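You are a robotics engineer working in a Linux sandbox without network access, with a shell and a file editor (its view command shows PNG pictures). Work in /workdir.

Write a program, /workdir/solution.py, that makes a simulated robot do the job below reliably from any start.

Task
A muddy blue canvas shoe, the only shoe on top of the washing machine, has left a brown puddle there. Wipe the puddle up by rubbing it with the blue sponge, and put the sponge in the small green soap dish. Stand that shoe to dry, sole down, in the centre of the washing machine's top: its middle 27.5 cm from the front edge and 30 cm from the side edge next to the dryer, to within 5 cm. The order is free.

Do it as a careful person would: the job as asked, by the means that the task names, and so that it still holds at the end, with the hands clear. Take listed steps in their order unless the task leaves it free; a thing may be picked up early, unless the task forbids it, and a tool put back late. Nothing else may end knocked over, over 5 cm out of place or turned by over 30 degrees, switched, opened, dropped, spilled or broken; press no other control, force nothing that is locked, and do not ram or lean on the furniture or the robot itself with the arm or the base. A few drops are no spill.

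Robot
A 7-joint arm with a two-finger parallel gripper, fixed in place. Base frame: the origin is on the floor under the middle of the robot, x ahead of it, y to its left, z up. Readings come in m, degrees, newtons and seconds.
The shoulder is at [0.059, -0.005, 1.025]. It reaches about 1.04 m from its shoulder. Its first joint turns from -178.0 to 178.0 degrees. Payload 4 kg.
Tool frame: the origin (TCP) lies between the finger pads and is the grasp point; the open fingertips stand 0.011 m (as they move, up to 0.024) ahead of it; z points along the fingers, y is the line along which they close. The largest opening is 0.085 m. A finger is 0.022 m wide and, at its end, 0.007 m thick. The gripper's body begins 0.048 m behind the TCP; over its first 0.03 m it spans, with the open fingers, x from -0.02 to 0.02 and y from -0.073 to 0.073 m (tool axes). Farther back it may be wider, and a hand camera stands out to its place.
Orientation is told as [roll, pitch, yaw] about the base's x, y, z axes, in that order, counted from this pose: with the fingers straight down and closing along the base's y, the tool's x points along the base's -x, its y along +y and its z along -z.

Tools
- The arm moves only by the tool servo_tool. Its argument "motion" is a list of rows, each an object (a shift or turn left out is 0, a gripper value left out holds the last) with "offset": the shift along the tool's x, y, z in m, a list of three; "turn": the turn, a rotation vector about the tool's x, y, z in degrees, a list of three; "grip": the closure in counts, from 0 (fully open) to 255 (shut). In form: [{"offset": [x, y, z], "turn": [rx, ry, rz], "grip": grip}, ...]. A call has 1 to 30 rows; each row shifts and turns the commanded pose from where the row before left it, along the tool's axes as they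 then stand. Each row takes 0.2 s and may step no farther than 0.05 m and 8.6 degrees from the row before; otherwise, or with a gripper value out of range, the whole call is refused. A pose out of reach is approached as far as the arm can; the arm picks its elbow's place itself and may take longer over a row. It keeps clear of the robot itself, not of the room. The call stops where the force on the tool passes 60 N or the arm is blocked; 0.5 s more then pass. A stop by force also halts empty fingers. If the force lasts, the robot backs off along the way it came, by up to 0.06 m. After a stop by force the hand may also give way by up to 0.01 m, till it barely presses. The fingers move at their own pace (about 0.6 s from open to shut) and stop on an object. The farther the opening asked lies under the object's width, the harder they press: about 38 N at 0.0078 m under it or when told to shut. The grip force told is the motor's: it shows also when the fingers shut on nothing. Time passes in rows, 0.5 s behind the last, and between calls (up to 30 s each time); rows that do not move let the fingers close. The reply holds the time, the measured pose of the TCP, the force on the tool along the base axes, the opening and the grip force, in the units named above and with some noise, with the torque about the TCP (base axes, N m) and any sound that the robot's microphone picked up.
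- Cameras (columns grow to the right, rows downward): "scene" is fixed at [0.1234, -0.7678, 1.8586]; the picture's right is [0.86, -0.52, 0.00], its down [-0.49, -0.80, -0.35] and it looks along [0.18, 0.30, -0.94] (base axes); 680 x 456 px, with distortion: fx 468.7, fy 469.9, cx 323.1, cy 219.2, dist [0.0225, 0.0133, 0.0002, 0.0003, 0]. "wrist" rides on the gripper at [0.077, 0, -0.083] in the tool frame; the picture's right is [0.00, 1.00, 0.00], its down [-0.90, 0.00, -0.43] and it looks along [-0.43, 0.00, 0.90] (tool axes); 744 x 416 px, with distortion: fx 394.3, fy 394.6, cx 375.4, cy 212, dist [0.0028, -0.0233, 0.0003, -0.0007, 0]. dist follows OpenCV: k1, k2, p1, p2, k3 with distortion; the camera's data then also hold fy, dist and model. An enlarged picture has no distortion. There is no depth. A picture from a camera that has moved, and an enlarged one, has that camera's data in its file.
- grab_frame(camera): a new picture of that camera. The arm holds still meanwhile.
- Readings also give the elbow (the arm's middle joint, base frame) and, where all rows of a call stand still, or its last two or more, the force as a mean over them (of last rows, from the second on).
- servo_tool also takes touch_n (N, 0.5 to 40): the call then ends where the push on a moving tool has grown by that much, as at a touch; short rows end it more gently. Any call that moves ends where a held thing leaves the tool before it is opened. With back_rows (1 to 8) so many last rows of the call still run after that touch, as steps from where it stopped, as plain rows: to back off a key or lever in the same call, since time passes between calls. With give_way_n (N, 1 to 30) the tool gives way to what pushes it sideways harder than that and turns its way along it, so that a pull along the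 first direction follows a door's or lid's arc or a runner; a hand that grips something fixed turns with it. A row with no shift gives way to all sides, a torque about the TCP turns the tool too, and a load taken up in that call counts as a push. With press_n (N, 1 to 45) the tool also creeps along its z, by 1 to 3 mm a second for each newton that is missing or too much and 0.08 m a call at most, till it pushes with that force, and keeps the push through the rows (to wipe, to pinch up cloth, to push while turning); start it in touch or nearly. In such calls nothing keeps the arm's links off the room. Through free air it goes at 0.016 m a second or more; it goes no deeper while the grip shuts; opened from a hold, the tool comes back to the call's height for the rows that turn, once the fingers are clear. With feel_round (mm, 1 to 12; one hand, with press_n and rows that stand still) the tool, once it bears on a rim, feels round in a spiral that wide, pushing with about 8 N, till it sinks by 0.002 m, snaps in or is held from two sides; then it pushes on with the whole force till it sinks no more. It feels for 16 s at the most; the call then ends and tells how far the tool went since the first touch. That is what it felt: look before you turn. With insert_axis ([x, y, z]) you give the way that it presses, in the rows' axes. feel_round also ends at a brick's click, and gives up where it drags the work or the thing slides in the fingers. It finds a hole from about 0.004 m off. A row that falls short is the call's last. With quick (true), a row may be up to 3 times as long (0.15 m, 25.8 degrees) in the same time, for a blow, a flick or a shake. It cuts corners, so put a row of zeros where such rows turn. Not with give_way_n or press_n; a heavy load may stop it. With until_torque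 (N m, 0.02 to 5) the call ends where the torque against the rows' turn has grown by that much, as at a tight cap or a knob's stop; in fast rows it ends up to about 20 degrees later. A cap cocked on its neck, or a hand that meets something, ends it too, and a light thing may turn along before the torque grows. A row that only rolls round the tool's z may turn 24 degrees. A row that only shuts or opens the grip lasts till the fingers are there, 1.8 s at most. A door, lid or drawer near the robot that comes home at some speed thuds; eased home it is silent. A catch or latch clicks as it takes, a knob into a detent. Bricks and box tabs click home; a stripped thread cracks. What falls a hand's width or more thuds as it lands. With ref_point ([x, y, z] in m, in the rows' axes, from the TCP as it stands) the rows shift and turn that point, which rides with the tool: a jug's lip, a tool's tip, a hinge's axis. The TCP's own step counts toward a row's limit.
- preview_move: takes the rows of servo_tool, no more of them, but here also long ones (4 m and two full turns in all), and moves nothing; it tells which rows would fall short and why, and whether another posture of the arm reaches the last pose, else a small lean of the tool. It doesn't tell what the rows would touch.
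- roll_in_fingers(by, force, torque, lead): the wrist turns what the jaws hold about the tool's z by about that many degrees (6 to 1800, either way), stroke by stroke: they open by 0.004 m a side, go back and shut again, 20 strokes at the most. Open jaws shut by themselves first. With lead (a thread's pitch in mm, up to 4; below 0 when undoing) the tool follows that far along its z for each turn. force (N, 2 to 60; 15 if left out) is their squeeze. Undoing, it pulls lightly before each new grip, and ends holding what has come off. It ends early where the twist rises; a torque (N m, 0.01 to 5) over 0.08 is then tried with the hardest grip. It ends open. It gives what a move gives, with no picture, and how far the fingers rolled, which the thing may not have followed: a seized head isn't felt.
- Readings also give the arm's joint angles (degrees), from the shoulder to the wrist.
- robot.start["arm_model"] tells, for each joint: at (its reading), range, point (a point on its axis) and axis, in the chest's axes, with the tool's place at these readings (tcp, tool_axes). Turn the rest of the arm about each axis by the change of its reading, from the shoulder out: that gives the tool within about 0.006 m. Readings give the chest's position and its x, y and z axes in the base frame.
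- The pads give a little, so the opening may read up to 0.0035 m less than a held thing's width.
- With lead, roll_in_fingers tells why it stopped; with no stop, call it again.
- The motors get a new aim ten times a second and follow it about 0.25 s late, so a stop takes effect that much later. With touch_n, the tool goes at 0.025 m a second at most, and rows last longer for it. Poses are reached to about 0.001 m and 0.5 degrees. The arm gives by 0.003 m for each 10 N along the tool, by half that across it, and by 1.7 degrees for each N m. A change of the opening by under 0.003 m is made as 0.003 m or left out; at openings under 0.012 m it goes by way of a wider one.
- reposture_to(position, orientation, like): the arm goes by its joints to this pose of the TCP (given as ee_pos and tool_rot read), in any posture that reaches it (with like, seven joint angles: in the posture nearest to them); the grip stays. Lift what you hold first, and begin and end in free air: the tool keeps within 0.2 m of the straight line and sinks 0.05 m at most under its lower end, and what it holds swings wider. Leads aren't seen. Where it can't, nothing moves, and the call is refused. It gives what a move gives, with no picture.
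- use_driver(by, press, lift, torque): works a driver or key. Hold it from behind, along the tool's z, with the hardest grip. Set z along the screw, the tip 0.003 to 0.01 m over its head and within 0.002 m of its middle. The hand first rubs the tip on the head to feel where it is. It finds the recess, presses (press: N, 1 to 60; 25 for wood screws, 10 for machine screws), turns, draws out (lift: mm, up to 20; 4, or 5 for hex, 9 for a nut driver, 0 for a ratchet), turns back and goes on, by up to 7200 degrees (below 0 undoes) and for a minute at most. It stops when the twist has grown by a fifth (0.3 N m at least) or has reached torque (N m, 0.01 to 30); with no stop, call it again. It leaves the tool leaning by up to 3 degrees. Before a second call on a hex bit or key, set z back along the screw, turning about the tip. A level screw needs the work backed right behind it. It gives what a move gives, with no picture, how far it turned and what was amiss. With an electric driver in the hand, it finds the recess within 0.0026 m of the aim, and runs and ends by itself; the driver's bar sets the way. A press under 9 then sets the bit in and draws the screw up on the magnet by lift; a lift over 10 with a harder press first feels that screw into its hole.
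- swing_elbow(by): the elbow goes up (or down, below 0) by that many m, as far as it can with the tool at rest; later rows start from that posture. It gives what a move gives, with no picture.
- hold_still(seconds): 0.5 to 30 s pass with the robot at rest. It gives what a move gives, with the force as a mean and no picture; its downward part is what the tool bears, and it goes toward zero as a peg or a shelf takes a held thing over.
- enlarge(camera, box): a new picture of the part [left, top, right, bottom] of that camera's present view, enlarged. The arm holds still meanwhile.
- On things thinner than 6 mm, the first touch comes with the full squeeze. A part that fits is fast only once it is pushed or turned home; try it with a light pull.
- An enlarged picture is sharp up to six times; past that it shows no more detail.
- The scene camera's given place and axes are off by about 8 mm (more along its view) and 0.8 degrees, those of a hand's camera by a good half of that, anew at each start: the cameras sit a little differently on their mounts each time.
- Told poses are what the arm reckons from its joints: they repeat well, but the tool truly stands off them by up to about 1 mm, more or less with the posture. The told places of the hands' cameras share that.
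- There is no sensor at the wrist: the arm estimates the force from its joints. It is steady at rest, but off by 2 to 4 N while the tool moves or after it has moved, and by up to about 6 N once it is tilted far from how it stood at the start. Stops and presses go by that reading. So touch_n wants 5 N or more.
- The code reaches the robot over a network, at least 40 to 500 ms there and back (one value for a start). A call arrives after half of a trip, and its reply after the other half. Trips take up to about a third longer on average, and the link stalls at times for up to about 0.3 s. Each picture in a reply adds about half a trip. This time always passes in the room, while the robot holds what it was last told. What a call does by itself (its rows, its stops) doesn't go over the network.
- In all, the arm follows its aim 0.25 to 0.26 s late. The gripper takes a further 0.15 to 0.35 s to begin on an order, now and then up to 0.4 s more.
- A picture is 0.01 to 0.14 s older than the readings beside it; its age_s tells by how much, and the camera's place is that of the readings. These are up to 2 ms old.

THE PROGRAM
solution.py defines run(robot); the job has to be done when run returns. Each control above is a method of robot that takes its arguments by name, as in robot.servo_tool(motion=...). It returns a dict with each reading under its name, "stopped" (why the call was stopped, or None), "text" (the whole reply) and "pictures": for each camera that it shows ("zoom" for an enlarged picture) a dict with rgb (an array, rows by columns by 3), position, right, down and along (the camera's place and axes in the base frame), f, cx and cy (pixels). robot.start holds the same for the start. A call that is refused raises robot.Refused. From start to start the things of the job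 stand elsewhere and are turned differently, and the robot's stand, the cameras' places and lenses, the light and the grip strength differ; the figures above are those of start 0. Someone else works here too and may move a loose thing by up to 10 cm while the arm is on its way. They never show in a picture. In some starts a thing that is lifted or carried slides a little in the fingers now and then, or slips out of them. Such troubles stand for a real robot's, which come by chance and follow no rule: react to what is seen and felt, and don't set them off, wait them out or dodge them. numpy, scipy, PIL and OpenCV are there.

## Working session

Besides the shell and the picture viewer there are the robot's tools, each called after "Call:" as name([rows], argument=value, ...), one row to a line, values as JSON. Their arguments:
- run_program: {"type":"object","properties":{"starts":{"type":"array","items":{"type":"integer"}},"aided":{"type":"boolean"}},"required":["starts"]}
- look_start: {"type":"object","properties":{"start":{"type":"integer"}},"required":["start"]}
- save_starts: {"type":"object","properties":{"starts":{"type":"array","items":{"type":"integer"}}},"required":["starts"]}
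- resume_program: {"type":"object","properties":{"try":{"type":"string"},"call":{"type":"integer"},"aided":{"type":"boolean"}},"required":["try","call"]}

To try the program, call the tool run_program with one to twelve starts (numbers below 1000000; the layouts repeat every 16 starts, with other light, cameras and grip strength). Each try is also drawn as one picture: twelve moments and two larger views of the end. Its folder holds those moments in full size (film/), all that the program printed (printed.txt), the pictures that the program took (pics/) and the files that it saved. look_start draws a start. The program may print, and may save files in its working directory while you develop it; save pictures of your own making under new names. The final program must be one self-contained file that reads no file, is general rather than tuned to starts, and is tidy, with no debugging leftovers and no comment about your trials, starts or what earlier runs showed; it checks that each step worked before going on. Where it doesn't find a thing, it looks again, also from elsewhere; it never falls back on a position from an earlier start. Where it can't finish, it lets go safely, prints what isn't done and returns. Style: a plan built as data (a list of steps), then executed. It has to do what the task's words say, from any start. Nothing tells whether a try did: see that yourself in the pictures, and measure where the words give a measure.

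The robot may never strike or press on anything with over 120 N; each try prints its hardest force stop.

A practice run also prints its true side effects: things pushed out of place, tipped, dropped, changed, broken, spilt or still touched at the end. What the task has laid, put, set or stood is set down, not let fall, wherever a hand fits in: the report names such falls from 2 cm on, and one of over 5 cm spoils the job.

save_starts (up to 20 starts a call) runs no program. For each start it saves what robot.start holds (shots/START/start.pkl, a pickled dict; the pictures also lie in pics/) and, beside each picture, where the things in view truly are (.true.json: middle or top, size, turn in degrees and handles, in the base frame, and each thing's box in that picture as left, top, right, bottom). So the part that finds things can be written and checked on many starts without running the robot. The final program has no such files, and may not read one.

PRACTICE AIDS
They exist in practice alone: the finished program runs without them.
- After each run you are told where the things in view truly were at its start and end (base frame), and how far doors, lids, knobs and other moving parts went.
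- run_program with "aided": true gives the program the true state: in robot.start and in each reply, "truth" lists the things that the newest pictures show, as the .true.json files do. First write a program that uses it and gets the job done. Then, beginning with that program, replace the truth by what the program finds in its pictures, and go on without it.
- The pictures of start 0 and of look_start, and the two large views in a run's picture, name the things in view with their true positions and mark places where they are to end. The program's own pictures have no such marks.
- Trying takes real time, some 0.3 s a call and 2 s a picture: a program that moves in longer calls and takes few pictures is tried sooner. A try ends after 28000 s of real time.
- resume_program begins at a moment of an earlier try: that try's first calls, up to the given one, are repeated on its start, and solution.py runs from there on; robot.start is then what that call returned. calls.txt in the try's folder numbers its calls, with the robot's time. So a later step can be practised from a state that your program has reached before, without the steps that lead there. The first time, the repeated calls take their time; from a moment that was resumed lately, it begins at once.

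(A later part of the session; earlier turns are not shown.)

Call:
run_program(starts=[200,201,202,203,204,205,206,207,208,209,210,211])

```text
start 200: the program ran to its end; ended at 140 s after 69 calls; force stops 0; side effects: none; picture: runs/016_start200/film.png
truly, at the start (base frame, m): blue sponge middle [0.227, -0.679, 0.865]; soap dish middle [0.389, -0.577, 0.86], turned -116.0 degrees; canvas shoe middle [0.092, -0.7, 0.897], turned 135.0 degrees; washer top top [0.315, -0.626, 0.85], turned -135.0 degrees; washer program dial middle [0.114, -0.418, 0.776], turned to -0.0 degrees (shut 0.0, open 315.0); washer soap drawer middle [0.306, -0.355, 0.77], slid to 0.0 (shut 0.0, open 0.2)
truly, at the end (base frame, m): blue sponge middle [0.389, -0.575, 0.869]; soap dish middle [0.389, -0.577, 0.86], turned -116.0 degrees; canvas shoe middle [0.301, -0.64, 0.897], turned 133.0 degrees; washer program dial middle [0.114, -0.418, 0.776], turned to -0.0 degrees (shut 0.0, open 315.0); washer soap drawer middle [0.306, -0.355, 0.77], slid to 0.0 (shut 0.0, open 0.2); stain remover middle [0.401, -0.72, 1.385], turned -135.0 degrees; stain remover middle [0.456, -0.663, 1.385], turned -134.0 degrees
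truly, parts that move: washer program dial turns from 0 (shut) to 315 (open) degrees: -0 at the start, -0 to -0 on the way, -0 at the end; washer soap drawer slides from 0 (shut) to 200 (open) mm: 0 at the start, 0 to 0 on the way, 0 at the end; dryer water tank slides from 0 (shut) to 200 (open) mm: 0 at the start, 0 to 0 on the way, 0 at the end
done

start 201: the program ran to its end; ended at 124 s after 70 calls; force stops 0; side effects: none; picture: runs/016_start201/film.png
truly, at the start (base frame, m): blue sponge middle [0.227, -0.679, 0.865]; soap dish middle [0.37, -0.344, 0.86], turned 81.0 degrees; canvas shoe middle [0.092, -0.7, 0.897], turned 135.0 degrees; washer top top [0.315, -0.626, 0.85], turned -135.0 degrees; washer soap drawer middle [0.306, -0.355, 0.77], slid to 0.0 (shut 0.0, open 0.2); washer program dial middle [0.114, -0.418, 0.776], turned to -0.0 degrees (shut 0.0, open 315.0)
truly, at the end (base frame, m): blue sponge middle [0.37, -0.341, 0.869]; soap dish middle [0.37, -0.343, 0.86], turned 80.0 degrees; canvas shoe middle [0.315, -0.625, 0.897], turned 134.0 degrees; washer program dial middle [0.114, -0.418, 0.776], turned to -0.0 degrees (shut 0.0, open 315.0); washer soap drawer middle [0.306, -0.355, 0.77], slid to 0.0 (shut 0.0, open 0.2); stain remover middle [0.401, -0.72, 1.385], turned -135.0 degrees; stain remover middle [0.456, -0.663, 1.385], turned -134.0 degrees
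truly, parts that move: washer soap drawer slides from 0 (shut) to 200 (open) mm: 0 at the start, 0 to 0 on the way, 0 at the end; washer program dial turns from 0 (shut) to 315 (open) degrees: -0 at the start, -0 to -0 on the way, -0 at the end; dryer water tank slides from 0 (shut) to 200 (open) mm: 0 at the start, 0 to 0 on the way, 0 at the end; laundry door slides from 0 (shut) to 895 (open) mm: 890 at the start, 890 to 890 on the way, 890 at the end
done

start 202: the program ran to its end; ended at 133 s after 69 calls; force stops 0; side effects: none; picture: runs/016_start202/film.png
truly, at the start (base frame, m): blue sponge middle [0.227, -0.679, 0.865]; soap dish middle [0.355, -0.479, 0.86], turned -24.0 degrees; canvas shoe middle [0.092, -0.7, 0.897], turned 135.0 degrees; washer top top [0.315, -0.626, 0.85], turned -135.0 degrees; washer program dial middle [0.114, -0.418, 0.776], turned to -0.0 degrees (shut 0.0, open 315.0); washer soap drawer middle [0.306, -0.355, 0.77], slid to 0.0 (shut 0.0, open 0.2)
truly, at the end (base frame, m): blue sponge middle [0.352, -0.479, 0.869]; soap dish middle [0.354, -0.479, 0.86], turned -24.0 degrees; canvas shoe middle [0.316, -0.623, 0.897], turned 133.0 degrees; washer program dial middle [0.114, -0.418, 0.776], turned to -0.0 degrees (shut 0.0, open 315.0); washer soap drawer middle [0.306, -0.355, 0.77], slid to 0.0 (shut 0.0, open 0.2); stain remover middle [0.401, -0.72, 1.385], turned -135.0 degrees; stain remover middle [0.456, -0.663, 1.385], turned -134.0 degrees
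truly, parts that move: washer program dial turns from 0 (shut) to 315 (open) degrees: -0 at the start, -0 to -0 on the way, -0 at the end; washer soap drawer slides from 0 (shut) to 200 (open) mm: 0 at the start, 0 to 0 on the way, 0 at the end; dryer water tank slides from 0 (shut) to 200 (open) mm: 0 at the start, 0 to 0 on the way, 0 at the end
done

start 203: the program ran to its end; ended at 129 s after 76 calls; force stops 0; side effects: none; picture: runs/016_start203/film.png
truly, at the start (base frame, m): blue sponge middle [0.227, -0.679, 0.865]; soap dish middle [0.328, -0.537, 0.86], turned 71.0 degrees; canvas shoe middle [0.077, -0.713, 0.897], turned 123.0 degrees; washer top top [0.315, -0.626, 0.85], turned -135.0 degrees; washer soap drawer middle [0.306, -0.355, 0.77], slid to 0.0 (shut 0.0, open 0.2); washer program dial middle [0.114, -0.418, 0.776], turned to -0.0 degrees (shut 0.0, open 315.0); laundry door middle [0.391, 0.087, 1.051], slid to 0.89 (shut 0.0, open 0.895)
truly, at the end (base frame, m): blue sponge middle [0.329, -0.534, 0.869]; soap dish middle [0.328, -0.536, 0.86], turned 71.0 degrees; canvas shoe middle [0.314, -0.645, 0.897], turned 175.0 degrees; washer top top [0.315, -0.626, 0.85], turned -135.0 degrees; washer program dial middle [0.114, -0.418, 0.776], turned to -0.0 degrees (shut 0.0, open 315.0); washer soap drawer middle [0.306, -0.355, 0.77], slid to 0.0 (shut 0.0, open 0.2); stain remover middle [0.401, -0.72, 1.385], turned -135.0 degrees; stain remover middle [0.456, -0.663, 1.385], turned -134.0 degrees
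truly, parts that move: washer soap drawer slides from 0 (shut) to 200 (open) mm: 0 at the start, 0 to 0 on the way, 0 at the end; washer program dial turns from 0 (shut) to 315 (open) degrees: -0 at the start, -0 to -0 on the way, -0 at the end; laundry door slides from 0 (shut) to 895 (open) mm: 890 at the start, 890 to 890 on the way, 890 at the end; dryer water tank slides from 0 (shut) to 200 (open) mm: 0 at the start, 0 to 0 on the way, 0 at the end
done

start 204: the program ran to its end; ended at 120 s after 69 calls; force stops 0; side effects: none; picture: runs/016_start204/film.png
truly, at the start (base frame, m): blue sponge middle [0.226, -0.679, 0.865]; soap dish middle [0.447, -0.607, 0.86], turned 141.0 degrees; canvas shoe middle [0.092, -0.7, 0.897], turned 135.0 degrees; washer top top [0.315, -0.626, 0.85], turned -135.0 degrees; washer soap drawer middle [0.306, -0.355, 0.77], slid to 0.0 (shut 0.0, open 0.2); washer program dial middle [0.114, -0.418, 0.776], turned to -0.0 degrees (shut 0.0, open 315.0)
truly, at the end (base frame, m): blue sponge middle [0.444, -0.606, 0.869]; soap dish middle [0.446, -0.607, 0.86], turned 141.0 degrees; canvas shoe middle [0.318, -0.623, 0.897], turned 132.0 degrees; washer program dial middle [0.114, -0.418, 0.776], turned to -0.0 degrees (shut 0.0, open 315.0); washer soap drawer middle [0.306, -0.355, 0.77], slid to 0.0 (shut 0.0, open 0.2); stain remover middle [0.401, -0.72, 1.385], turned -135.0 degrees; stain remover middle [0.456, -0.663, 1.385], turned -134.0 degrees
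truly, parts that move: washer soap drawer slides from 0 (shut) to 200 (open) mm: 0 at the start, 0 to 0 on the way, 0 at the end; washer program dial turns from 0 (shut) to 315 (open) degrees: -0 at the start, -0 to -0 on the way, -0 at the end; dryer water tank slides from 0 (shut) to 200 (open) mm: 0 at the start, 0 to 0 on the way, 0 at the end
done

start 205: the program ran to its end; ended at 126 s after 69 calls; force stops 0; side effects: none; picture: runs/016_start205/film.png
truly, at the start (base frame, m): blue sponge middle [0.227, -0.679, 0.865]; soap dish middle [0.326, -0.37, 0.86], turned -29.0 degrees; canvas shoe middle [0.12, -0.706, 0.897], turned 134.0 degrees; washer top top [0.315, -0.626, 0.85], turned -135.0 degrees; washer soap drawer middle [0.306, -0.355, 0.77], slid to 0.0 (shut 0.0, open 0.2); laundry door middle [0.391, 0.087, 1.051], slid to 0.89 (shut 0.0, open 0.895); washer program dial middle [0.114, -0.418, 0.776], turned to -0.0 degrees (shut 0.0, open 315.0)
truly, at the end (base frame, m): blue sponge middle [0.325, -0.367, 0.869]; soap dish middle [0.326, -0.37, 0.86], turned -29.0 degrees; canvas shoe middle [0.318, -0.62, 0.897], turned 132.0 degrees; washer program dial middle [0.114, -0.418, 0.776], turned to -0.0 degrees (shut 0.0, open 315.0); washer soap drawer middle [0.306, -0.355, 0.77], slid to 0.0 (shut 0.0, open 0.2); stain remover middle [0.401, -0.72, 1.385], turned -135.0 degrees; stain remover middle [0.456, -0.663, 1.385], turned -134.0 degrees
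truly, parts that move: washer soap drawer slides from 0 (shut) to 200 (open) mm: 0 at the start, 0 to 0 on the way, 0 at the end; laundry door slides from 0 (shut) to 895 (open) mm: 890 at the start, 890 to 890 on the way, 890 at the end; washer program dial turns from 0 (shut) to 315 (open) degrees: -0 at the start, -0 to -0 on the way, -0 at the end; dryer water tank slides from 0 (shut) to 200 (open) mm: 0 at the start, 0 to 0 on the way, 0 at the end
done

start 206: the program ran to its end; ended at 132 s after 70 calls; force stops 0; side effects: none; picture: runs/016_start206/film.png
truly, at the start (base frame, m): blue sponge middle [0.227, -0.608, 0.865]; soap dish middle [0.349, -0.31, 0.86], turned 60.0 degrees; canvas shoe middle [0.123, -0.638, 0.897], turned 136.0 degrees; washer top top [0.315, -0.555, 0.85], turned -135.0 degrees; washer power button middle [0.01, -0.462, 0.76], slid to -0.0 (shut 0.0, open 0.002); washer program dial middle [0.114, -0.347, 0.776], turned to -0.0 degrees (shut 0.0, open 315.0); washer start button middle [-0.064, -0.537, 0.76], slid to -0.0 (shut 0.0, open 0.002)
truly, at the end (base frame, m): blue sponge middle [0.352, -0.309, 0.869]; soap dish middle [0.35, -0.309, 0.86], turned 60.0 degrees; canvas shoe middle [0.315, -0.555, 0.897], turned 135.0 degrees; washer program dial middle [0.114, -0.347, 0.776], turned to -0.0 degrees (shut 0.0, open 315.0); washer soap drawer middle [0.306, -0.284, 0.77], slid to 0.0 (shut 0.0, open 0.2)
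truly, parts that move: washer power button slides from 0 (shut) to 2 (open) mm: -0 at the start, -0 to -0 on the way, -0 at the end; washer program dial turns from 0 (shut) to 315 (open) degrees: -0 at the start, -0 to -0 on the way, -0 at the end; washer start button slides from 0 (shut) to 2 (open) mm: -0 at the start, -0 to -0 on the way, -0 at the end; washer soap drawer slides from 0 (shut) to 200 (open) mm: 0 at the start, 0 to 0 on the way, 0 at the end; laundry door slides from 0 (shut) to 895 (open) mm: 890 at the start, 890 to 890 on the way, 890 at the end
done

start 207: the program ran to its end; ended at 143 s after 95 calls; force stops 0; side effects: none; picture: runs/016_start207/film.png
truly, at the start (base frame, m): blue sponge middle [0.191, -0.643, 0.865]; soap dish middle [0.189, -0.391, 0.86], turned -1.0 degrees; canvas shoe middle [0.071, -0.696, 0.897], turned 134.0 degrees; washer top top [0.279, -0.59, 0.85], turned -135.0 degrees; washer program dial middle [0.078, -0.382, 0.776], turned to -0.0 degrees (shut 0.0, open 315.0); washer soap drawer middle [0.271, -0.319, 0.77], slid to 0.0 (shut 0.0, open 0.2); stain remover middle [0.42, -0.628, 1.385], turned -134.0 degrees; stain remover middle [0.365, -0.685, 1.385], turned -135.0 degrees
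truly, at the end (base frame, m): blue sponge middle [0.324, -0.347, 0.865]; soap dish middle [0.189, -0.391, 0.86], turned -1.0 degrees; canvas shoe middle [0.28, -0.593, 0.897], turned 132.0 degrees; washer program dial middle [0.078, -0.382, 0.776], turned to -0.0 degrees (shut 0.0, open 315.0); washer soap drawer middle [0.271, -0.319, 0.77], slid to 0.0 (shut 0.0, open 0.2); stain remover middle [0.365, -0.685, 1.385], turned -135.0 degrees; stain remover middle [0.42, -0.628, 1.385], turned -134.0 degrees; spray starch middle [0.317, -0.744, 1.393], turned -131.0 degrees
truly, parts that move: washer program dial turns from 0 (shut) to 315 (open) degrees: -0 at the start, -0 to -0 on the way, -0 at the end; washer soap drawer slides from 0 (shut) to 200 (open) mm: 0 at the start, 0 to 0 on the way, 0 at the end; dryer water tank slides from 0 (shut) to 200 (open) mm: 0 at the start, 0 to 0 on the way, 0 at the end; laundry door slides from 0 (shut) to 895 (open) mm: 890 at the start, 890 to 890 on the way, 890 at the end
put the sponge in the soap dish: the dish has moved
put the sponge in the soap dish: the dish has moved
put the sponge in the soap dish: the dish has moved
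put the sponge in the soap dish: the dish has moved
put the sponge in the soap dish: the dish has moved
put the sponge in the soap dish: the dish has moved
put the sponge in the soap dish: the dish has moved
put the sponge in the soap dish: the dish has moved
not done: put the sponge in the soap dish

start 208: the program ran to its end; ended at 119 s after 69 calls; force stops 0; side effects: none; picture: runs/016_start208/film.png
truly, at the start (base frame, m): blue sponge middle [0.262, -0.714, 0.865]; soap dish middle [0.526, -0.597, 0.86], turned 108.0 degrees; canvas shoe middle [0.128, -0.735, 0.897], turned 135.0 degrees; washer top top [0.35, -0.661, 0.85], turned -135.0 degrees; laundry door middle [0.426, 0.052, 1.051], slid to 0.89 (shut 0.0, open 0.895); washer soap drawer middle [0.341, -0.39, 0.77], slid to 0.0 (shut 0.0, open 0.2)
truly, at the end (base frame, m): blue sponge middle [0.524, -0.595, 0.869]; soap dish middle [0.526, -0.596, 0.86], turned 108.0 degrees; canvas shoe middle [0.351, -0.662, 0.897], turned 133.0 degrees; washer program dial middle [0.149, -0.453, 0.776], turned to -0.0 degrees (shut 0.0, open 315.0); washer soap drawer middle [0.341, -0.39, 0.77], slid to 0.0 (shut 0.0, open 0.2); stain remover middle [0.436, -0.756, 1.385], turned -135.0 degrees; stain remover middle [0.491, -0.698, 1.385], turned -134.0 degrees
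truly, parts that move: laundry door slides from 0 (shut) to 895 (open) mm: 890 at the start, 890 to 890 on the way, 890 at the end; washer soap drawer slides from 0 (shut) to 200 (open) mm: 0 at the start, 0 to 0 on the way, 0 at the end; washer program dial turns from 0 (shut) to 315 (open) degrees: -0 at the start, -0 to -0 on the way, -0 at the end; dryer water tank slides from 0 (shut) to 200 (open) mm: 0 at the start, 0 to 0 on the way, 0 at the end
done

start 209: the program ran to its end; ended at 137 s after 70 calls; force stops 0; side effects: none; picture: runs/016_start209/film.png
truly, at the start (base frame, m): blue sponge middle [0.262, -0.643, 0.865]; soap dish middle [0.51, -0.426, 0.86], turned -173.0 degrees; canvas shoe middle [0.128, -0.665, 0.897], turned 135.0 degrees; washer top top [0.35, -0.59, 0.85], turned -135.0 degrees; washer program dial middle [0.149, -0.382, 0.776], turned to -0.0 degrees (shut 0.0, open 315.0); washer power button middle [0.045, -0.498, 0.76], slid to -0.0 (shut 0.0, open 0.002); washer start button middle [-0.029, -0.572, 0.76], slid to -0.0 (shut 0.0, open 0.002)
truly, at the end (base frame, m): blue sponge middle [0.507, -0.427, 0.869]; soap dish middle [0.509, -0.426, 0.86], turned -173.0 degrees; canvas shoe middle [0.353, -0.591, 0.897], turned 132.0 degrees; washer program dial middle [0.149, -0.382, 0.776], turned to -0.0 degrees (shut 0.0, open 315.0); washer soap drawer middle [0.341, -0.319, 0.77], slid to 0.0 (shut 0.0, open 0.2); stain remover middle [0.436, -0.685, 1.385], turned -135.0 degrees; stain remover middle [0.491, -0.628, 1.385], turned -134.0 degrees; spray starch middle [0.388, -0.744, 1.393], turned -131.0 degrees
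truly, parts that move: washer program dial turns from 0 (shut) to 315 (open) degrees: -0 at the start, -0 to -0 on the way, -0 at the end; washer power button slides from 0 (shut) to 2 (open) mm: -0 at the start, -0 to -0 on the way, -0 at the end; washer start button slides from 0 (shut) to 2 (open) mm: -0 at the start, -0 to -0 on the way, -0 at the end; washer soap drawer slides from 0 (shut) to 200 (open) mm: 0 at the start, 0 to 0 on the way, 0 at the end; dryer water tank slides from 0 (shut) to 200 (open) mm: 0 at the start, 0 to 0 on the way, 0 at the end
done

start 210: the program ran to its end; ended at 135 s after 70 calls; force stops 0; side effects: none; picture: runs/016_start210/film.png
truly, at the start (base frame, m): blue sponge middle [0.262, -0.643, 0.865]; soap dish middle [0.511, -0.541, 0.86], turned 29.0 degrees; canvas shoe middle [0.11, -0.674, 0.897], turned 152.0 degrees; washer top top [0.35, -0.59, 0.85], turned -135.0 degrees; washer program dial middle [0.149, -0.382, 0.776], turned to -0.0 degrees (shut 0.0, open 315.0); washer soap drawer middle [0.341, -0.319, 0.77], slid to 0.0 (shut 0.0, open 0.2)
truly, at the end (base frame, m): blue sponge middle [0.511, -0.541, 0.869]; soap dish middle [0.511, -0.541, 0.86], turned 29.0 degrees; canvas shoe middle [0.351, -0.599, 0.897], turned 150.0 degrees; washer program dial middle [0.149, -0.382, 0.776], turned to -0.0 degrees (shut 0.0, open 315.0); washer soap drawer middle [0.341, -0.319, 0.77], slid to 0.0 (shut 0.0, open 0.2); stain remover middle [0.436, -0.685, 1.385], turned -135.0 degrees; stain remover middle [0.491, -0.628, 1.385], turned -134.0 degrees; spray starch middle [0.388, -0.744, 1.393], turned -131.0 degrees; laundry pod middle [0.351, -0.807, 0.862], turned -47.0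 degrees
truly, parts that move: washer program dial turns from 0 (shut) to 315 (open) degrees: -0 at the start, -0 to -0 on the way, -0 at the end; washer soap drawer slides from 0 (shut) to 200 (open) mm: 0 at the start, 0 to 0 on the way, 0 at the end; dryer water tank slides from 0 (shut) to 200 (open) mm: 0 at the start, 0 to 0 on the way, 0 at the end
done

start 211: the program ran to its end; ended at 136 s after 70 calls; force stops 0; side effects: none; picture: runs/016_start211/film.png
truly, at the start (base frame, m): blue sponge middle [0.226, -0.679, 0.865]; soap dish middle [0.461, -0.629, 0.86], turned 13.0 degrees; canvas shoe middle [0.092, -0.7, 0.897], turned 135.0 degrees; washer top top [0.315, -0.626, 0.85], turned -135.0 degrees; washer power button middle [0.01, -0.533, 0.76], slid to -0.0 (shut 0.0, open 0.002); washer program dial middle [0.114, -0.418, 0.776], turned to -0.0 degrees (shut 0.0, open 315.0); washer start button middle [-0.065, -0.607, 0.76], slid to -0.0 (shut 0.0, open 0.002)
truly, at the end (base frame, m): blue sponge middle [0.459, -0.629, 0.869]; soap dish middle [0.46, -0.629, 0.86], turned 13.0 degrees; canvas shoe middle [0.314, -0.629, 0.897], turned 131.0 degrees; washer program dial middle [0.114, -0.418, 0.776], turned to -0.0 degrees (shut 0.0, open 315.0); washer soap drawer middle [0.306, -0.355, 0.77], slid to 0.0 (shut 0.0, open 0.2); stain remover middle [0.401, -0.72, 1.385], turned -135.0 degrees; stain remover middle [0.456, -0.663, 1.385], turned -134.0 degrees
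truly, parts that move: washer power button slides from 0 (shut) to 2 (open) mm: -0 at the start, -0 to -0 on the way, -0 at the end; washer program dial turns from 0 (shut) to 315 (open) degrees: -0 at the start, -0 to -0 on the way, -0 at the end; washer start button slides from 0 (shut) to 2 (open) mm: -0 at the start, -0 to -0 on the way, -0 at the end; washer soap drawer slides from 0 (shut) to 200 (open) mm: 0 at the start, 0 to 0 on the way, 0 at the end; dryer water tank slides from 0 (shut) to 200 (open) mm: 0 at the start, 0 to 0 on the way, 0 at the end
done
```

```bash
cd /workdir && cat runs/016_start207/log.txt | head -120 && ls runs/016_start207 runs/016_start207/pics | head -120
```

```text
== find the washer's top
1   pic scene
       top (array([   0.2785,   -0.6029, -134.8949]), np.float32(1.3505496))
       top (array([   0.2764,   -0.6008, -134.8949]), np.float32(1.7976351))
2   move 1 0 t 1.9 [ -0.081  -0.217   0.26  -45.105  -0.      0.   ] F [0.2, -0.1, -0.3] w 0.0853 0.1 q [-63, 13, 13, 80, -3, 87, -104]  
3   move 21  t 6.8 [-0.022 -0.153  0.245 53.395  0.1   -0.1  ] F [0.1, -0.1, 0.5] w 0.0853 0.1 q [-78, 25, -3, 65, 2, 90, -7]  
4   move 21  t 11.8 [-0.    -0.13   0.24  90.065 44.9    0.071] F [0.4, 1.5, 1.3] w 0.0853 0.1 q [-112, 11, -20, 104, -45, 42, 76]  
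5   move 1  t 12.8 [-0.    -0.13   0.24  90.065 44.8    0.071] F [0.3, 1.7, 1.3] w 0.0853 0.0 q [-112, 11, -20, 104, -45, 42, 76]  
7   pic wrist
8   move 5  t 16.2 [ 0.    -0.2    0.249 89.852 25.2   -0.09 ] F [0.2, 0.5, 0.9] w 0.0853 0.1 q [-105, 9, -14, 93, -18, 62, 52]  
10   pic wrist
       calib (array([-0.0075, -0.0048,  0.0047]), np.float32(0.75605583))
       top (array([   0.2743,   -0.5987, -135.3949]), np.float32(1.4257542))
   washer [   0.2743   -0.5987 -135.3949] scene [   0.2764   -0.6008 -134.8949] shift [-0.0075 -0.0048  0.0047]
   cpu 1.2
== find the puddle
11   move 1  t 19.3 [-0.    -0.201  0.25  89.852 25.2   -0.09 ] F [0.2, 0.4, 0.0] w 0.0853 0.0 q [-105, 8, -14, 94, -18, 62, 52]  
12   pic wrist
     look  sponge [ 0.093 -0.025 89.904] dish [ -0.084  -0.204 134.57 ] shoe [  0.216  -0.074 267.05 ]
13   move 5  t 21.7 [ 0.    -0.129  0.24  90.407 44.9    0.213] F [-0.9, 1.3, 0.5] w 0.0853 0.1 q [-113, 10, -21, 105, -45, 42, 76]  
14   pic wrist
       cmp shoe 0.93 0.61 
     look  sponge [ 0.093 -0.026 90.404] dish [ -0.084  -0.204 134.57 ] shoe [  0.216  -0.074 267.05 ]
   cpu 0.5
== pick up the sponge
  -- reach_for
  -- let_go
15   move 7  t 24.5 [ 0.094 -0.058  0.134 90.495 19.9    0.   ] F [-0.6, 0.4, -0.4] w 0.0853 0.1 q [-90, 36, -6, 70, -11, 59, 45]  
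16   move 1 33 t 25.9 [ 0.094 -0.059  0.134 90.361 20.    -0.094] F [-1.4, 0.9, -0.8] w 0.074 0.1 q [-90, 36, -6, 71, -11, 58, 45]  
17   pic wrist
       cmp shoe 0.93 0.58 
     look  sponge [ 0.092 -0.026 89.904] dish [ -0.084  -0.204 134.57 ] shoe [  0.216  -0.074 267.05 ]
18   move 9  t 29.4 [ 0.092 -0.045  0.085 89.861 19.9   -0.094] F [-0.5, 0.1, -0.2] w 0.074 0.2 q [-89, 40, -6, 73, -11, 52, 45]  
19   pic wrist
       cmp sponge 0.97 1.0 
20   move 9  t 32.9 [ 0.092 -0.031  0.034 89.861 19.9   -0.094] F [0.7, -0.1, -0.3] w 0.074 0.0 q [-88, 44, -6, 75, -12, 46, 46]  
21   pic wrist
       cmp sponge 0.97 0.84 
22   move 1 126 t 34.7 [ 0.093 -0.031  0.037 89.926 20.1   -0.188] F [-0.8, 1.5, 3.6] w 0.0456 5.6 q [-88, 44, -6, 75, -12, 46, 46]  
23   move 3  t 36.0 [ 0.092 -0.031  0.054 89.861 19.9   -0.094] F [0.1, -0.3, -0.6] w 0.0448 4.7 q [-88, 43, -5, 73, -11, 49, 45]  
24   pic wrist
     held True [-0.0077  0.0003  0.0419] 0.5 0.96 
   cpu 0.6
== wipe up the puddle
25   move 9  t 39.2 [ 0.099 -0.161  0.055 89.298 20.1    0.282] F [-0.6, 0.0, 0.5] w 0.0448 4.3 q [-102, 33, -9, 93, -15, 42, 58]  
26   pic wrist
     held True [-0.007  -0.0002  0.0398] 0.7 0.96 
27   pic wrist
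     look  dish [ -0.084  -0.204 134.57 ] shoe [  0.216  -0.074 267.05 ]
28   move 2  t 41.5 [ 0.101 -0.161  0.046 89.326 20.    -0.188] F [-0.6, 0.1, 0.7] w 0.0448 3.9 q [-101, 34, -9, 94, -15, 40, 59]  
29   move 5  t 43.2 [ 0.1   -0.161  0.034 89.495 20.3    0.   ] F [-0.4, 0.2, 5.9] w 0.0456 6.0 q [-102, 35, -10, 95, -16, 38, 60]  
30   move 27  t 49.4 [ 0.079 -0.162  0.033 89.225 20.5   -0.187] F [-3.6, -0.3, 5.0] w 0.0456 5.3 q [-102, 33, -11, 99, -15, 35, 58]  
31   move 27  t 55.5 [ 0.054 -0.162  0.033 89.395 20.3    0.   ] F [-2.7, 2.3, 3.9] w 0.0456 6.0 q [-100, 31, -11, 102, -15, 34, 56]  
32   move 27  t 61.7 [ 0.075 -0.161  0.033 89.53  20.4    0.094] F [-1.1, 3.5, 4.0] w 0.0456 5.2 q [-101, 33, -11, 99, -15, 36, 58]  
33   move 27  t 67.8 [ 0.1   -0.163  0.033 89.295 20.4    0.   ] F [-1.0, 1.7, 4.6] w 0.0456 5.4 q [-103, 35, -11, 95, -14, 38, 59]  
34   move 3  t 69.2 [ 0.099 -0.161  0.052 89.395 20.4    0.   ] F [-1.1, 0.5, -0.8] w 0.0448 4.4 q [-103, 33, -11, 94, -14, 40, 58]  
35   pic wrist
     held True [-0.0072 -0.0002  0.0405] 0.2 0.96 
  -- inspect_puddle
36   move 11  t 72.7 [-0.047 -0.193  0.079 69.929 20.     0.094] F [-1.0, -0.1, -0.2] w 0.0448 3.7 q [-79, 15, 0, 118, -10, 28, 21]  
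37   pic wrist
     look  dish [ -0.084  -0.204 134.57 ] shoe [  0.216  -0.074 267.05 ]
   stain 0 of 1191
   cpu 1.1
== put the sponge in the soap dish
38   move 11  t 76.3 [-0.208 -0.209  0.08  70.029 20.     0.094] F [-0.7, -0.2, 0.0] w 0.0448 3.9 q [-48, 6, 2, 129, 10, 26, -23]  
39   pic wrist
     held True [-0.0074 -0.0001  0.0402] 0.2 0.96 
40   pic wrist
     look  dish None shoe [  0.216  -0.074 267.05 ]
== TROUBLE put the sponge in the soap dish Trouble('the dish has moved')
   cpu 0.3
== find the sponge, the dish and the shoe
41   pic scene
     look  dish [ -0.083  -0.202 134.708] shoe [  0.216  -0.074 267.05 ]
   cpu 0.1
== put the sponge in the soap dish
42   move 1  t 78.7 [-0.206 -0.206  0.078 69.992 20.1   -0.282] F [-1.8, 0.4, 0.4] w 0.0448 3.7 q [-48, 7, 3, 128, 11, 26, -24]  
43   pic wrist
     held True [-0.0074 -0.      0.0396] -0.0 0.96 
44   pic wrist
     look  dish None shoe [  0.216  -0.074 267.05 ]
== TROUBLE put the sponge in the soap dish Trouble('the dish has moved')
   cpu 0.3
== find the sponge, the dish and the shoe
45   pic scene
     look  dish [ -0.083  -0.202 314.311] shoe [  0.216  -0.074 267.05 ]
   cpu 0.1
== put the sponge in the soap dish
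46   move 1  t 81.3 [-0.207 -0.206  0.08  70.064 20.3    0.188] F [-0.5, 1.3, 0.0] w 0.0448 4.0 q [-49, 6, 3, 129, 10, 25, -23]  
47   pic wrist
     held True [-0.0074 -0.      0.0396] 1.0 0.96 
48   pic wrist
     look  dish None shoe [  0.216  -0.074 267.05 ]
== TROUBLE put the sponge in the soap dish Trouble('the dish has moved')
   cpu 0.3
== find the sponge, the dish and the shoe
49   pic scene
     look  dish [ -0.083  -0.201 134.644] shoe [  0.216  -0.074 267.05 ]
   cpu 0.1
== put the sponge in the soap dish
50   move 1  t 83.9 [-0.207 -0.206  0.079 69.995 19.9    0.   ] F [-1.2, 1.9, 0.1] w 0.0448 4.0 q [-48, 7, 3, 128, 10, 26, -23]  
51   pic wrist
     held True [-0.0073 -0.0002  0.0407] -0.0 0.96 
52   pic wrist
     look  dish None shoe [  0.216  -0.074 267.05 ]
== TROUBLE put the sponge in the soap dish Trouble('the dish has moved')
   cpu 0.3
== find the sponge, the dish and the shoe
53   pic scene
     look  dish [ -0.082  -0.201 136.523] shoe [  0.216  -0.074 267.05 ]
   cpu 0.1
== put the sponge in the soap dish
54   move 1  t 86.4 [-0.206 -0.206  0.08  69.995 19.9    0.   ] F [-1.7, 1.4, -0.6] w 0.0448 4.0 q [-49, 7, 3, 128, 10, 26, -22]  
55   pic wrist
     held True [-0.0081  0.0002  0.0418] 0.2 0.96 
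56   pic wrist
     look  dish None shoe [  0.216  -0.074 267.05 ]
== TROUBLE put the sponge in the soap dish Trouble('the dish has moved')
   cpu 0.3
runs/016_start207:
calls.txt
film
film.png
log.txt
mud1.png
mud2.png
pics
printed.txt
solution.py

runs/016_start207/pics:
000_scene.json
000_scene.png
000_wrist.json
000_wrist.png
001_scene.json
001_scene.png
009_wrist.json
009_wrist.png
012_wrist.json
012_wrist.png
015_wrist.json
015_wrist.png
017_wrist.json
017_wrist.png
021_wrist.json
021_wrist.png
023_wrist.json
023_wrist.png
026_wrist.json
026_wrist.png
030_wrist.json
030_wrist.png
032_wrist.json
032_wrist.png
033_wrist.json
033_wrist.png
046_wrist.json
046_wrist.png
048_wrist.json
048_wrist.png
051_wrist.json
051_wrist.png
052_wrist.json
052_wrist.png
053_scene.json
053_scene.png
055_wrist.json
055_wrist.png
056_wrist.json
056_wrist.png
057_scene.json
057_scene.png
059_wrist.json
059_wrist.png
060_wrist.json
060_wrist.png
061_scene.json
061_scene.png
063_wrist.json
063_wrist.png
064_wrist.json
064_wrist.png
065_scene.json
065_scene.png
067_wrist.json
067_wrist.png
068_wrist.json
068_wrist.png
069_scene.json
069_scene.png
071_wrist.json
071_wrist.png
072_wrist.json
072_wrist.png
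073_scene.json
073_scene.png
075_wrist.json
075_wrist.png
076_wrist.json
076_wrist.png
077_scene.json
077_scene.png
079_wrist.json
079_wrist.png
080_wrist.json
080_wrist.png
081_scene.json
081_scene.png
087_wrist.json
087_wrist.png
091_wrist.json
091_wrist.png
093_wrist.json
093_wrist.png
096_wrist.json
096_wrist.png
105_wrist.json
105_wrist.png
108_wrist.json
108_wrist.png
110_wrist.json
110_wrist.png
113_wrist.json
113_wrist.png
```

```bash
cd /workdir && cat src/a_head.py src/b_shapes.py src/c_view.py
```

```text
"""Wipe the puddle off the washer, put the sponge in its dish and stand the shoe in the centre.

The work is done in the washer's frame: the origin is the centre of its top, x runs along the
front edge toward the dryer, y toward the back wall and z up.  Lengths are in m, angles in
degrees.  A thing's pose is (x, y, yaw).  The hand's pose is (x, y, z, heading, tilt, lean): the
tool's x points along the heading, the fingers tilt toward it, and the hand leans sideways.
"""
from collections import Counter
from dataclasses import dataclass
from functools import lru_cache
from itertools import product
from typing import Callable

import cv2
import numpy as np
from scipy.spatial import cKDTree
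from scipy.spatial.transform import Rotation

# The furniture.
TOP_HEIGHT = 0.85
TOP_WIDTH, TOP_DEPTH = 0.60, 0.55
SHELF_FRONT, SHELF_UNDERSIDE = 0.075, 0.41

# The job.
SHOE_GOAL = np.array([TOP_WIDTH / 2 - 0.30, 0.275 - TOP_DEPTH / 2])
SHOE_TOLERANCE = 0.05
CELL = 0.002

FINGERS_DOWN = np.diag([1.0, -1.0, -1.0])
FULL_OPENING = 0.085


class Trouble(Exception):
    """A step did not work out; it may be tried again."""


# ------------------------------------------------------------------------------------ geometry

def about_z(angle):
    c, s = np.cos(np.radians(angle)), np.sin(np.radians(angle))
    return np.array([[c, -s, 0.0], [s, c, 0.0], [0.0, 0.0, 1.0]])


def wrap(angle, period=360.0):
    return (angle + period / 2) % period - period / 2


def direction(vector):
    return np.degrees(np.arctan2(vector[1], vector[0]))


def placed(points, pose):
    """Points of a thing that stands at pose."""
    return points @ about_z(pose[2]).T + [pose[0], pose[1], 0.0]


def unplaced(points, pose):
    """Points as seen from a thing that stands at pose."""
    return (points - np.array([pose[0], pose[1], 0.0])) @ about_z(pose[2])


def hand_axes(hand):
    """The tool's axes, as columns, at a hand pose."""
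    slant = Rotation.from_euler("XY", [hand[5], hand[4]], degrees=True).as_matrix()
    return about_z(hand[3]) @ FINGERS_DOWN @ slant


def in_room(points, hand):
    """Points that ride with the tool, given in its axes."""
    return points @ hand_axes(hand).T + hand[:3]


def in_hand(points, hand):
    return (points - hand[:3]) @ hand_axes(hand)


def raised(hand, by):
    return hand + [0, 0, by, 0, 0, 0]


def drawn_back(hand, by):
    return np.r_[hand[:3] - by * hand_axes(hand)[:, 2], hand[3:]]


def climb(merit, start, steps, halvings):
    """Compass search for the nearest maximum of merit."""
    best, steps = np.array(start, float), np.array(steps, float)
    top = merit(best)
    for _ in range(halvings):
        for _ in range(30):
            before = top
            for move in np.vstack([np.diag(steps), -np.diag(steps)]):
                value = merit(best + move)
                if value > top:
                    best, top = best + move, value
            if top == before:
                break
        steps /= 2
    return best, top


def rounded_ring(length, width, radius, z):
    """The outline of a level rectangle with round corners."""
    points = []
    for quarter, (sx, sy) in enumerate([(1, 1), (-1, 1), (-1, -1), (1, -1)]):
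        for angle in np.radians(90 * quarter + np.linspace(0, 90, 5)):
            points.append([sx * (length / 2 - radius) + radius * np.cos(angle),
                           sy * (width / 2 - radius) + radius * np.sin(angle), z])
    return np.array(points)


def skin(rings, spacing=0.005):
    """Points spread over the surface between successive rings."""
    points = []
    for first, second in zip(rings, rings[1:]):
        layers = int(np.linalg.norm(second - first, axis=1).max() / spacing) + 2
        for ring in np.linspace(first, second, layers):
            for a, b in zip(ring, np.roll(ring, 1, axis=0)):
                points.append(np.linspace(a, b, int(np.linalg.norm(b - a) / spacing) + 2))
    points = np.vstack(points)
    return points[np.unique(np.round(points / spacing), axis=0, return_index=True)[1]]


def shortfall(gap, wanted):
    return max(wanted - gap, 0.0) / wanted


def nearest(tree, points, limit):
    """The distance, up to limit, between these points and those of the tree."""
    return min(tree.query(points, distance_upper_bound=limit)[0].min(initial=limit), limit)


# -------------------------------------------------------------------------------------- shapes

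class Shape:
    """A thing's form: convex pieces for its coloured part and a cloud of points for all of it."""

    def __init__(self, name, rings, period, hidden_by=(), whole=None):
        self.name, self.period, self.hidden_by = name, period, hidden_by
        self.pieces = [np.r_[a, b] for a, b in zip(rings, rings[1:])]
        self.cloud = skin(whole or rings)
        self.height = self.cloud[:, 2].max()
        self.area = cv2.contourArea(cv2.convexHull(self.cloud[:, :2].astype(np.float32)))

    def at(self, pose, z=0.0):
        return [placed(piece, pose) + [0, 0, z] for piece in self.pieces]


def capped(rings):
    """The rings of an upright body, closed at the top."""
    return rings + [rings[-1] * [0, 0, 1] + np.r_[rings[-1][:, :2].mean(axis=0), 0]]


def shoe_rings(with_sole):
    """Cross-sections from heel to toe, from x, height and half widths at welt, flank and top."""
    sections = np.array([[-117, 78, 10, 11, 5], [-108, 81, 18, 18, 17], [-85, 71, 26, 30, 25],
                         [-40, 69, 25, 29, 25], [-20, 84, 25, 28, 23], [10, 74, 32, 31, 14],
                         [55, 48, 43, 37, 18], [95, 44, 37, 30, 15], [118, 39, 18, 14, 4]]) / 1000
    rings = []
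    for x, height, welt, flank, top in sections:
        side = [(welt, 0.024), (flank, 0.011 + 0.55 * height), (top, height)]
        if with_sole:
            x, side = 1.06 * x, [(welt + 0.006, 0.0), (welt + 0.006, 0.024)] + side[1:]
        rings.append(np.array([(x, y, z) for y, z in side] + [(x, -y, z) for y, z in side[::-1]]))
    return rings


def sponge_rings(width):
    return capped([rounded_ring(0.095, width, 0.004, z) for z in (0.001, 0.030)])


SPONGE = Shape("sponge", sponge_rings(0.060), 180, ("shoe", "dish"))
SQUEEZED_SPONGE = Shape("sponge", sponge_rings(0.0575), 180)
DISH = Shape("dish", [rounded_ring(0.100, 0.065, 0.018, 0.0), rounded_ring(0.115, 0.080, 0.024, 0.02)],
             180, ("shoe",))
SHOE = Shape("shoe", shoe_rings(False), 360, whole=shoe_rings(True))
SHOE_TOE = np.vstack(shoe_rings(False)[6:8])


def fingertip(opening):
    """How far ahead of the TCP the fingertips stand; they swing forward as they close."""
    return np.sqrt(0.0575 ** 2 - (opening / 2 - 0.0055) ** 2) - 0.033


def finger_rings(opening, grow=0.0):
    """Cross-sections of both fingers, from the tip back, in tool axes."""
    sections = [(0.0, 0.011, 0.0, 0.007), (0.012, 0.011, 0.0, 0.011), (0.036, 0.013, 0.0, 0.014),
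                (0.046, 0.014, -0.004, 0.031), (0.075, 0.020, -0.020, 0.031)]
    rings = [rounded_ring(2 * (half + grow), outer - inner + 2 * grow, 0.0,
                          fingertip(opening) + grow - back)[::5] + [0, (opening + inner + outer) / 2, 0]
             for back, half, inner, outer in sections]
    return rings, [ring * [1, -1, 1] for ring in rings]


def finger_pieces(opening, grow):
    return [np.r_[a, b] for rings in finger_rings(opening, grow) for a, b in zip(rings, rings[1:])]


def block(length, width, x, near, far):
    """Points on a part of the hand that lies between near and far behind the TCP."""
    rings = [rounded_ring(length, width, 0.01, -back) + [x, 0, 0] for back in (far, near)]
    return skin(capped(rings), 0.012)


HAND_BODY = np.vstack([block(0.04, 0.08, 0.0, 0.048, 0.078), block(0.09, 0.09, 0.0, 0.078, 0.36),
                       block(0.04, 0.04, 0.08, 0.075, 0.12), block(0.04, 0.04, -0.06, 0.08, 0.13),
                       block(0.06, 0.09, 0.06, 0.14, 0.19)])


@lru_cache(maxsize=None)
def hand_cloud(opening):
    return np.vstack([HAND_BODY] + [skin(rings) for rings in finger_rings(opening)])


def kept_above(hand, opening, level):
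    """The hand pose, raised as far as it takes to keep the fingertips above level."""
    return raised(hand, max(level - in_room(hand_cloud(opening), hand)[:, 2].min(), 0.0))


# ------------------------------------------------------------------------------------ pictures

def filled(mask):
    """The mask without specks and holes."""
    mask = cv2.morphologyEx(mask.astype(np.uint8), cv2.MORPH_CLOSE, np.ones((3, 3), np.uint8))
    mask = cv2.morphologyEx(mask, cv2.MORPH_OPEN, np.ones((3, 3), np.uint8))
    outlines, _ = cv2.findContours(mask, cv2.RETR_EXTERNAL, cv2.CHAIN_APPROX_SIMPLE)
    return cv2.drawContours(mask, outlines, -1, 1, cv2.FILLED).astype(bool)


class View:
    """One picture without distortion, its camera in the washer's frame, and its colour classes."""

    def __init__(self, picture, washer, shift=(0.0, 0.0, 0.0)):
        self.lens = np.array([[picture["f"], 0.0, picture["cx"]],
                              [0.0, picture.get("fy", picture["f"]), picture["cy"]],
                              [0.0, 0.0, 1.0]])
        self.rgb = np.ascontiguousarray(picture["rgb"])
        self.usable = np.ones(self.rgb.shape[:2], np.uint8)
        if "dist" in picture:
            dist = np.asarray(picture["dist"], float)
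            self.rgb = cv2.undistort(self.rgb, self.lens, dist)
            self.usable = cv2.erode(cv2.undistort(self.usable, self.lens, dist), None)
        self.usable = self.usable.astype(bool)
        self.axes = np.array([picture[k] for k in ("right", "down", "along")]) @ about_z(washer[2])
        self.origin = unplaced(np.asarray(picture["position"]) - [0, 0, TOP_HEIGHT], washer) + shift
        pixels = np.indices(self.usable.shape)[::-1].reshape(2, -1).T
        self.floor_plan = self.ground(pixels)[:, :2].reshape(*self.usable.shape, 2)
        self.balanced, self.colours = None, {}

    def project(self, points):
        rays = (np.atleast_2d(points) - self.origin) @ (self.lens @ self.axes).T
        return rays[:, :2] / np.maximum(rays[:, 2:], 0.01)

    def ground(self, pixels, z=0.0):
        """Where the rays through these pixels meet the level z."""
        pixels = np.atleast_2d(pixels)
        rays = np.c_[pixels, np.ones(len(pixels))] @ np.linalg.inv(self.lens).T @ self.axes
        return self.origin + rays * ((z - self.origin[2]) / np.minimum(rays[:, 2:], -1e-3))

    def middle(self):
        """The point at the top's level in the middle of the picture."""
        return self.ground(np.array(self.usable.shape[::-1]) / 2)[0]

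    def silhouette(self, pieces, margin=0):
        """The pixels that these convex pieces cover, with a border of margin around the picture."""
        mask = np.zeros(np.add(self.usable.shape, 2 * margin), np.uint8)
        for piece in pieces:
            outline = np.round((self.project(piece) + margin) * 16).astype(np.int32)
            cv2.fillConvexPoly(mask, cv2.convexHull(outline), 1, shift=4)
        return mask

    def hide(self, pieces):
        self.usable &= self.silhouette(pieces) == 0

    def from_above(self, image, pose, size, step):
        """The image laid flat on the top: a square around pose, columns along its x, rows its y."""
        count = int(round(size / step)) + 1
        corner = placed(np.array([[-size / 2, -size / 2, 0.0]]), pose)[0]
        plane = np.c_[about_z(pose[2])[:, :2] * step, corner - self.origin]
        return cv2.warpPerspective(image, self.lens @ self.axes @ plane, (count, count),
                                   flags=cv2.INTER_LINEAR | cv2.WARP_INVERSE_MAP)

    def classify(self, whites):
        """Sort the pixels by colour, with the lighter pale ones among whites taken as white."""
        smooth = cv2.GaussianBlur(self.rgb.astype(np.float32), (0, 0), 0.8) + 4
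        sample = smooth[whites & self.usable & (smooth.min(axis=2) > 0.66 * smooth.max(axis=2))]
        if len(sample) < 500:
            sample = smooth.reshape(-1, 3)
        level = sample.mean(axis=1)
        self.balanced = smooth / np.median(sample[level >= np.median(level)], axis=0)
        hue, saturation, value = cv2.split(cv2.cvtColor(self.balanced, cv2.COLOR_RGB2HSV))

        def tinted(low, high, least):
            return (hue >= low) & (hue < high) & (saturation > least) & self.usable

        self.colours = {
            "sponge": tinted(211, 222, 0.45),
            "canvas": tinted(222, 260, 0.25),
            "dish": tinted(50, 90, 0.28),
            "mud": tinted(5, 45, 0.45),
            "pods": tinted(165, 195, 0.45),
        }
        laces = tinted(222, 290, 0.07) & (value < 0.6)
        self.colours["shoe"] = filled(self.colours["canvas"] | laces | (value < 0.16)) & self.usable
        return self

    def on_top(self, margin=0.0):
        """The pixels that look at the washer's top."""
        return (abs(self.floor_plan) < [TOP_WIDTH / 2 + margin, TOP_DEPTH / 2 + margin]).all(axis=2)


def edge_templates(step):
    """Weights for the top's side edges and front edge, with plain surface just inside them."""
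    x, y = np.meshgrid(np.arange(-0.32, 0.3201, step), np.arange(-0.32, 0.3201, step))

    def edge(depth, extent):
        line = np.exp(-0.5 * (depth / step) ** 2) * extent
        plain = ((depth > 0.012) & (depth < 0.045)) * extent
        return (line / line.sum() - plain / plain.sum()).astype(np.float32)

    sides = 2 * edge(TOP_WIDTH / 2 - abs(x), (y > -TOP_DEPTH / 2) & (y < 0.1))
    front = edge(TOP_DEPTH / 2 + y, abs(x) < TOP_WIDTH / 2)
    inside = (abs(x) < TOP_WIDTH / 2) & (abs(y) < TOP_DEPTH / 2)
    return sides, front, inside.astype(np.float32) * step ** 2


def fit_top(view, centre, reach, yaws, step):
    """The best pose near centre for a top that faces the robot, and how well its edges fit."""
    sides, front, inside = edge_templates(step)
    size = (len(sides) - 1 + 2 * round(reach / step)) * step
    shade = np.log(view.balanced)
    marks = np.dstack([view.colours[name] for name in ("mud", "dish", "canvas")] + [view.usable])
    best = (None, -np.inf, 0.0)
    for yaw in yaws:
        pose = (centre[0], centre[1], yaw)
        flat = cv2.GaussianBlur(view.from_above(shade, pose, size, step), (0, 0), 0.8)
        *things, seen = cv2.split(view.from_above(marks.astype(np.float32), pose, size, step))
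        seen = cv2.erode(seen, None, iterations=2)
        across, along = (np.abs(cv2.Sobel(flat, -1, dx, 1 - dx, scale=0.125)).mean(axis=2)
                         for dx in (1, 0))
        edges = sum(cv2.matchTemplate(seen * np.tanh(np.maximum(a - 2 * b, 0) / 0.02), weights,
                                      cv2.TM_CCORR)
                    for a, b, weights in ((across, along, sides), (along, across, front)))
        score = edges + sum(np.minimum(cv2.matchTemplate(mask, inside, cv2.TM_CCORR) / 0.003, 1) / 2
                            for mask in things)
        y, x = (np.indices(score.shape) - len(score) // 2) * step
        base = unplaced(np.zeros(3), pose)
        score[base[1] - y > -abs(base[0] - x)] = -10
        at = np.unravel_index(score.argmax(), score.shape)
        if score[at] > best[1]:
            best = (np.r_[placed(np.array([x[at], y[at], 0]), pose)[:2], yaw], score[at], edges[at])
    return best[0], best[2]


def find_washer(picture, shift=(0.0, 0.0, 0.0), near=None):
    """The washer's pose in the base frame, sought in all the picture or near a guess; or None."""
    view = View(picture, (0.0, 0.0, 0.0), shift)
    view.classify(view.usable)
    if near is None:
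        middle = view.middle()
        near, _ = fit_top(view, middle, 0.4, direction(middle) - 90 + np.arange(-60, 61, 2), 0.006)
    pose, quality = fit_top(view, near, 0.045, near[2] + np.arange(-3, 3.1, 0.5), 0.003)
    return pose if quality > 0.6 else None


def camera_shift(views):
    """How far the hand camera sits from its told place, in tool axes, by the open fingers' pads.

    views holds (view, hand pose, opening) for pictures with a light ground behind the fingers.
    """
    corner = np.radians([20, 45, 70])
    side = np.r_[np.c_[np.linspace(0.007, -0.007, 8), np.full(8, 0.011)],
                 np.c_[-0.008 - 0.003 * np.sin(corner), 0.008 + 0.003 * np.cos(corner)],
                 np.c_[np.full(10, -0.011), np.linspace(0.007, -0.014, 10)]]
    outward = np.r_[np.tile([0, 1], (8, 1)), np.c_[-np.sin(corner), np.cos(corner)],
                    np.tile([-1, 0], (10, 1))]
    tip_y = np.linspace(0.001, 0.006, 8)

    def outline(opening, grow):
        face = np.insert(side + grow * outward, 1, 0.0, axis=1)
        tip = np.c_[np.full(8, 0.0096 + 0.5 * grow), tip_y, np.full(8, 0.0104 + grow)]
        finger = np.r_[face, tip] + [0, opening / 2, 0]
        return np.r_[finger, finger * [1, -1, 1]]

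    def contrast(blur, grow):
        tests = []
        for view, hand, opening in views:
            light = np.clip((view.balanced.max(axis=2) - 0.4) / 0.3, 0, 1)
            tests.append((view, hand_axes(hand), cv2.GaussianBlur(light, (0, 0), blur),
                          in_room(np.r_[outline(opening, grow), outline(opening, -grow)], hand)))

        def merit(shift):
            total = 0.0
            for view, axes, light, points in tests:
                pixels = view.project(points - axes @ shift).astype(np.float32)
                values = cv2.remap(light, pixels[None], None, cv2.INTER_LINEAR).reshape(2, -1)
                total += (values[0] - values[1]).mean() / len(tests)
            return total
        return merit

    rough = contrast(3.0, 0.0025)
    grid = np.arange(-0.012, 0.0121, 0.003)
    shift = max(map(np.array, product(grid, grid, 1.5 * grid)), key=rough)
    shift, _ = climb(rough, shift, [0.0015] * 3, 2)
    shift, quality = climb(contrast(1.0, 0.001), shift, [0.0008] * 3, 4)
    return shift if quality > 0.5 else None
```

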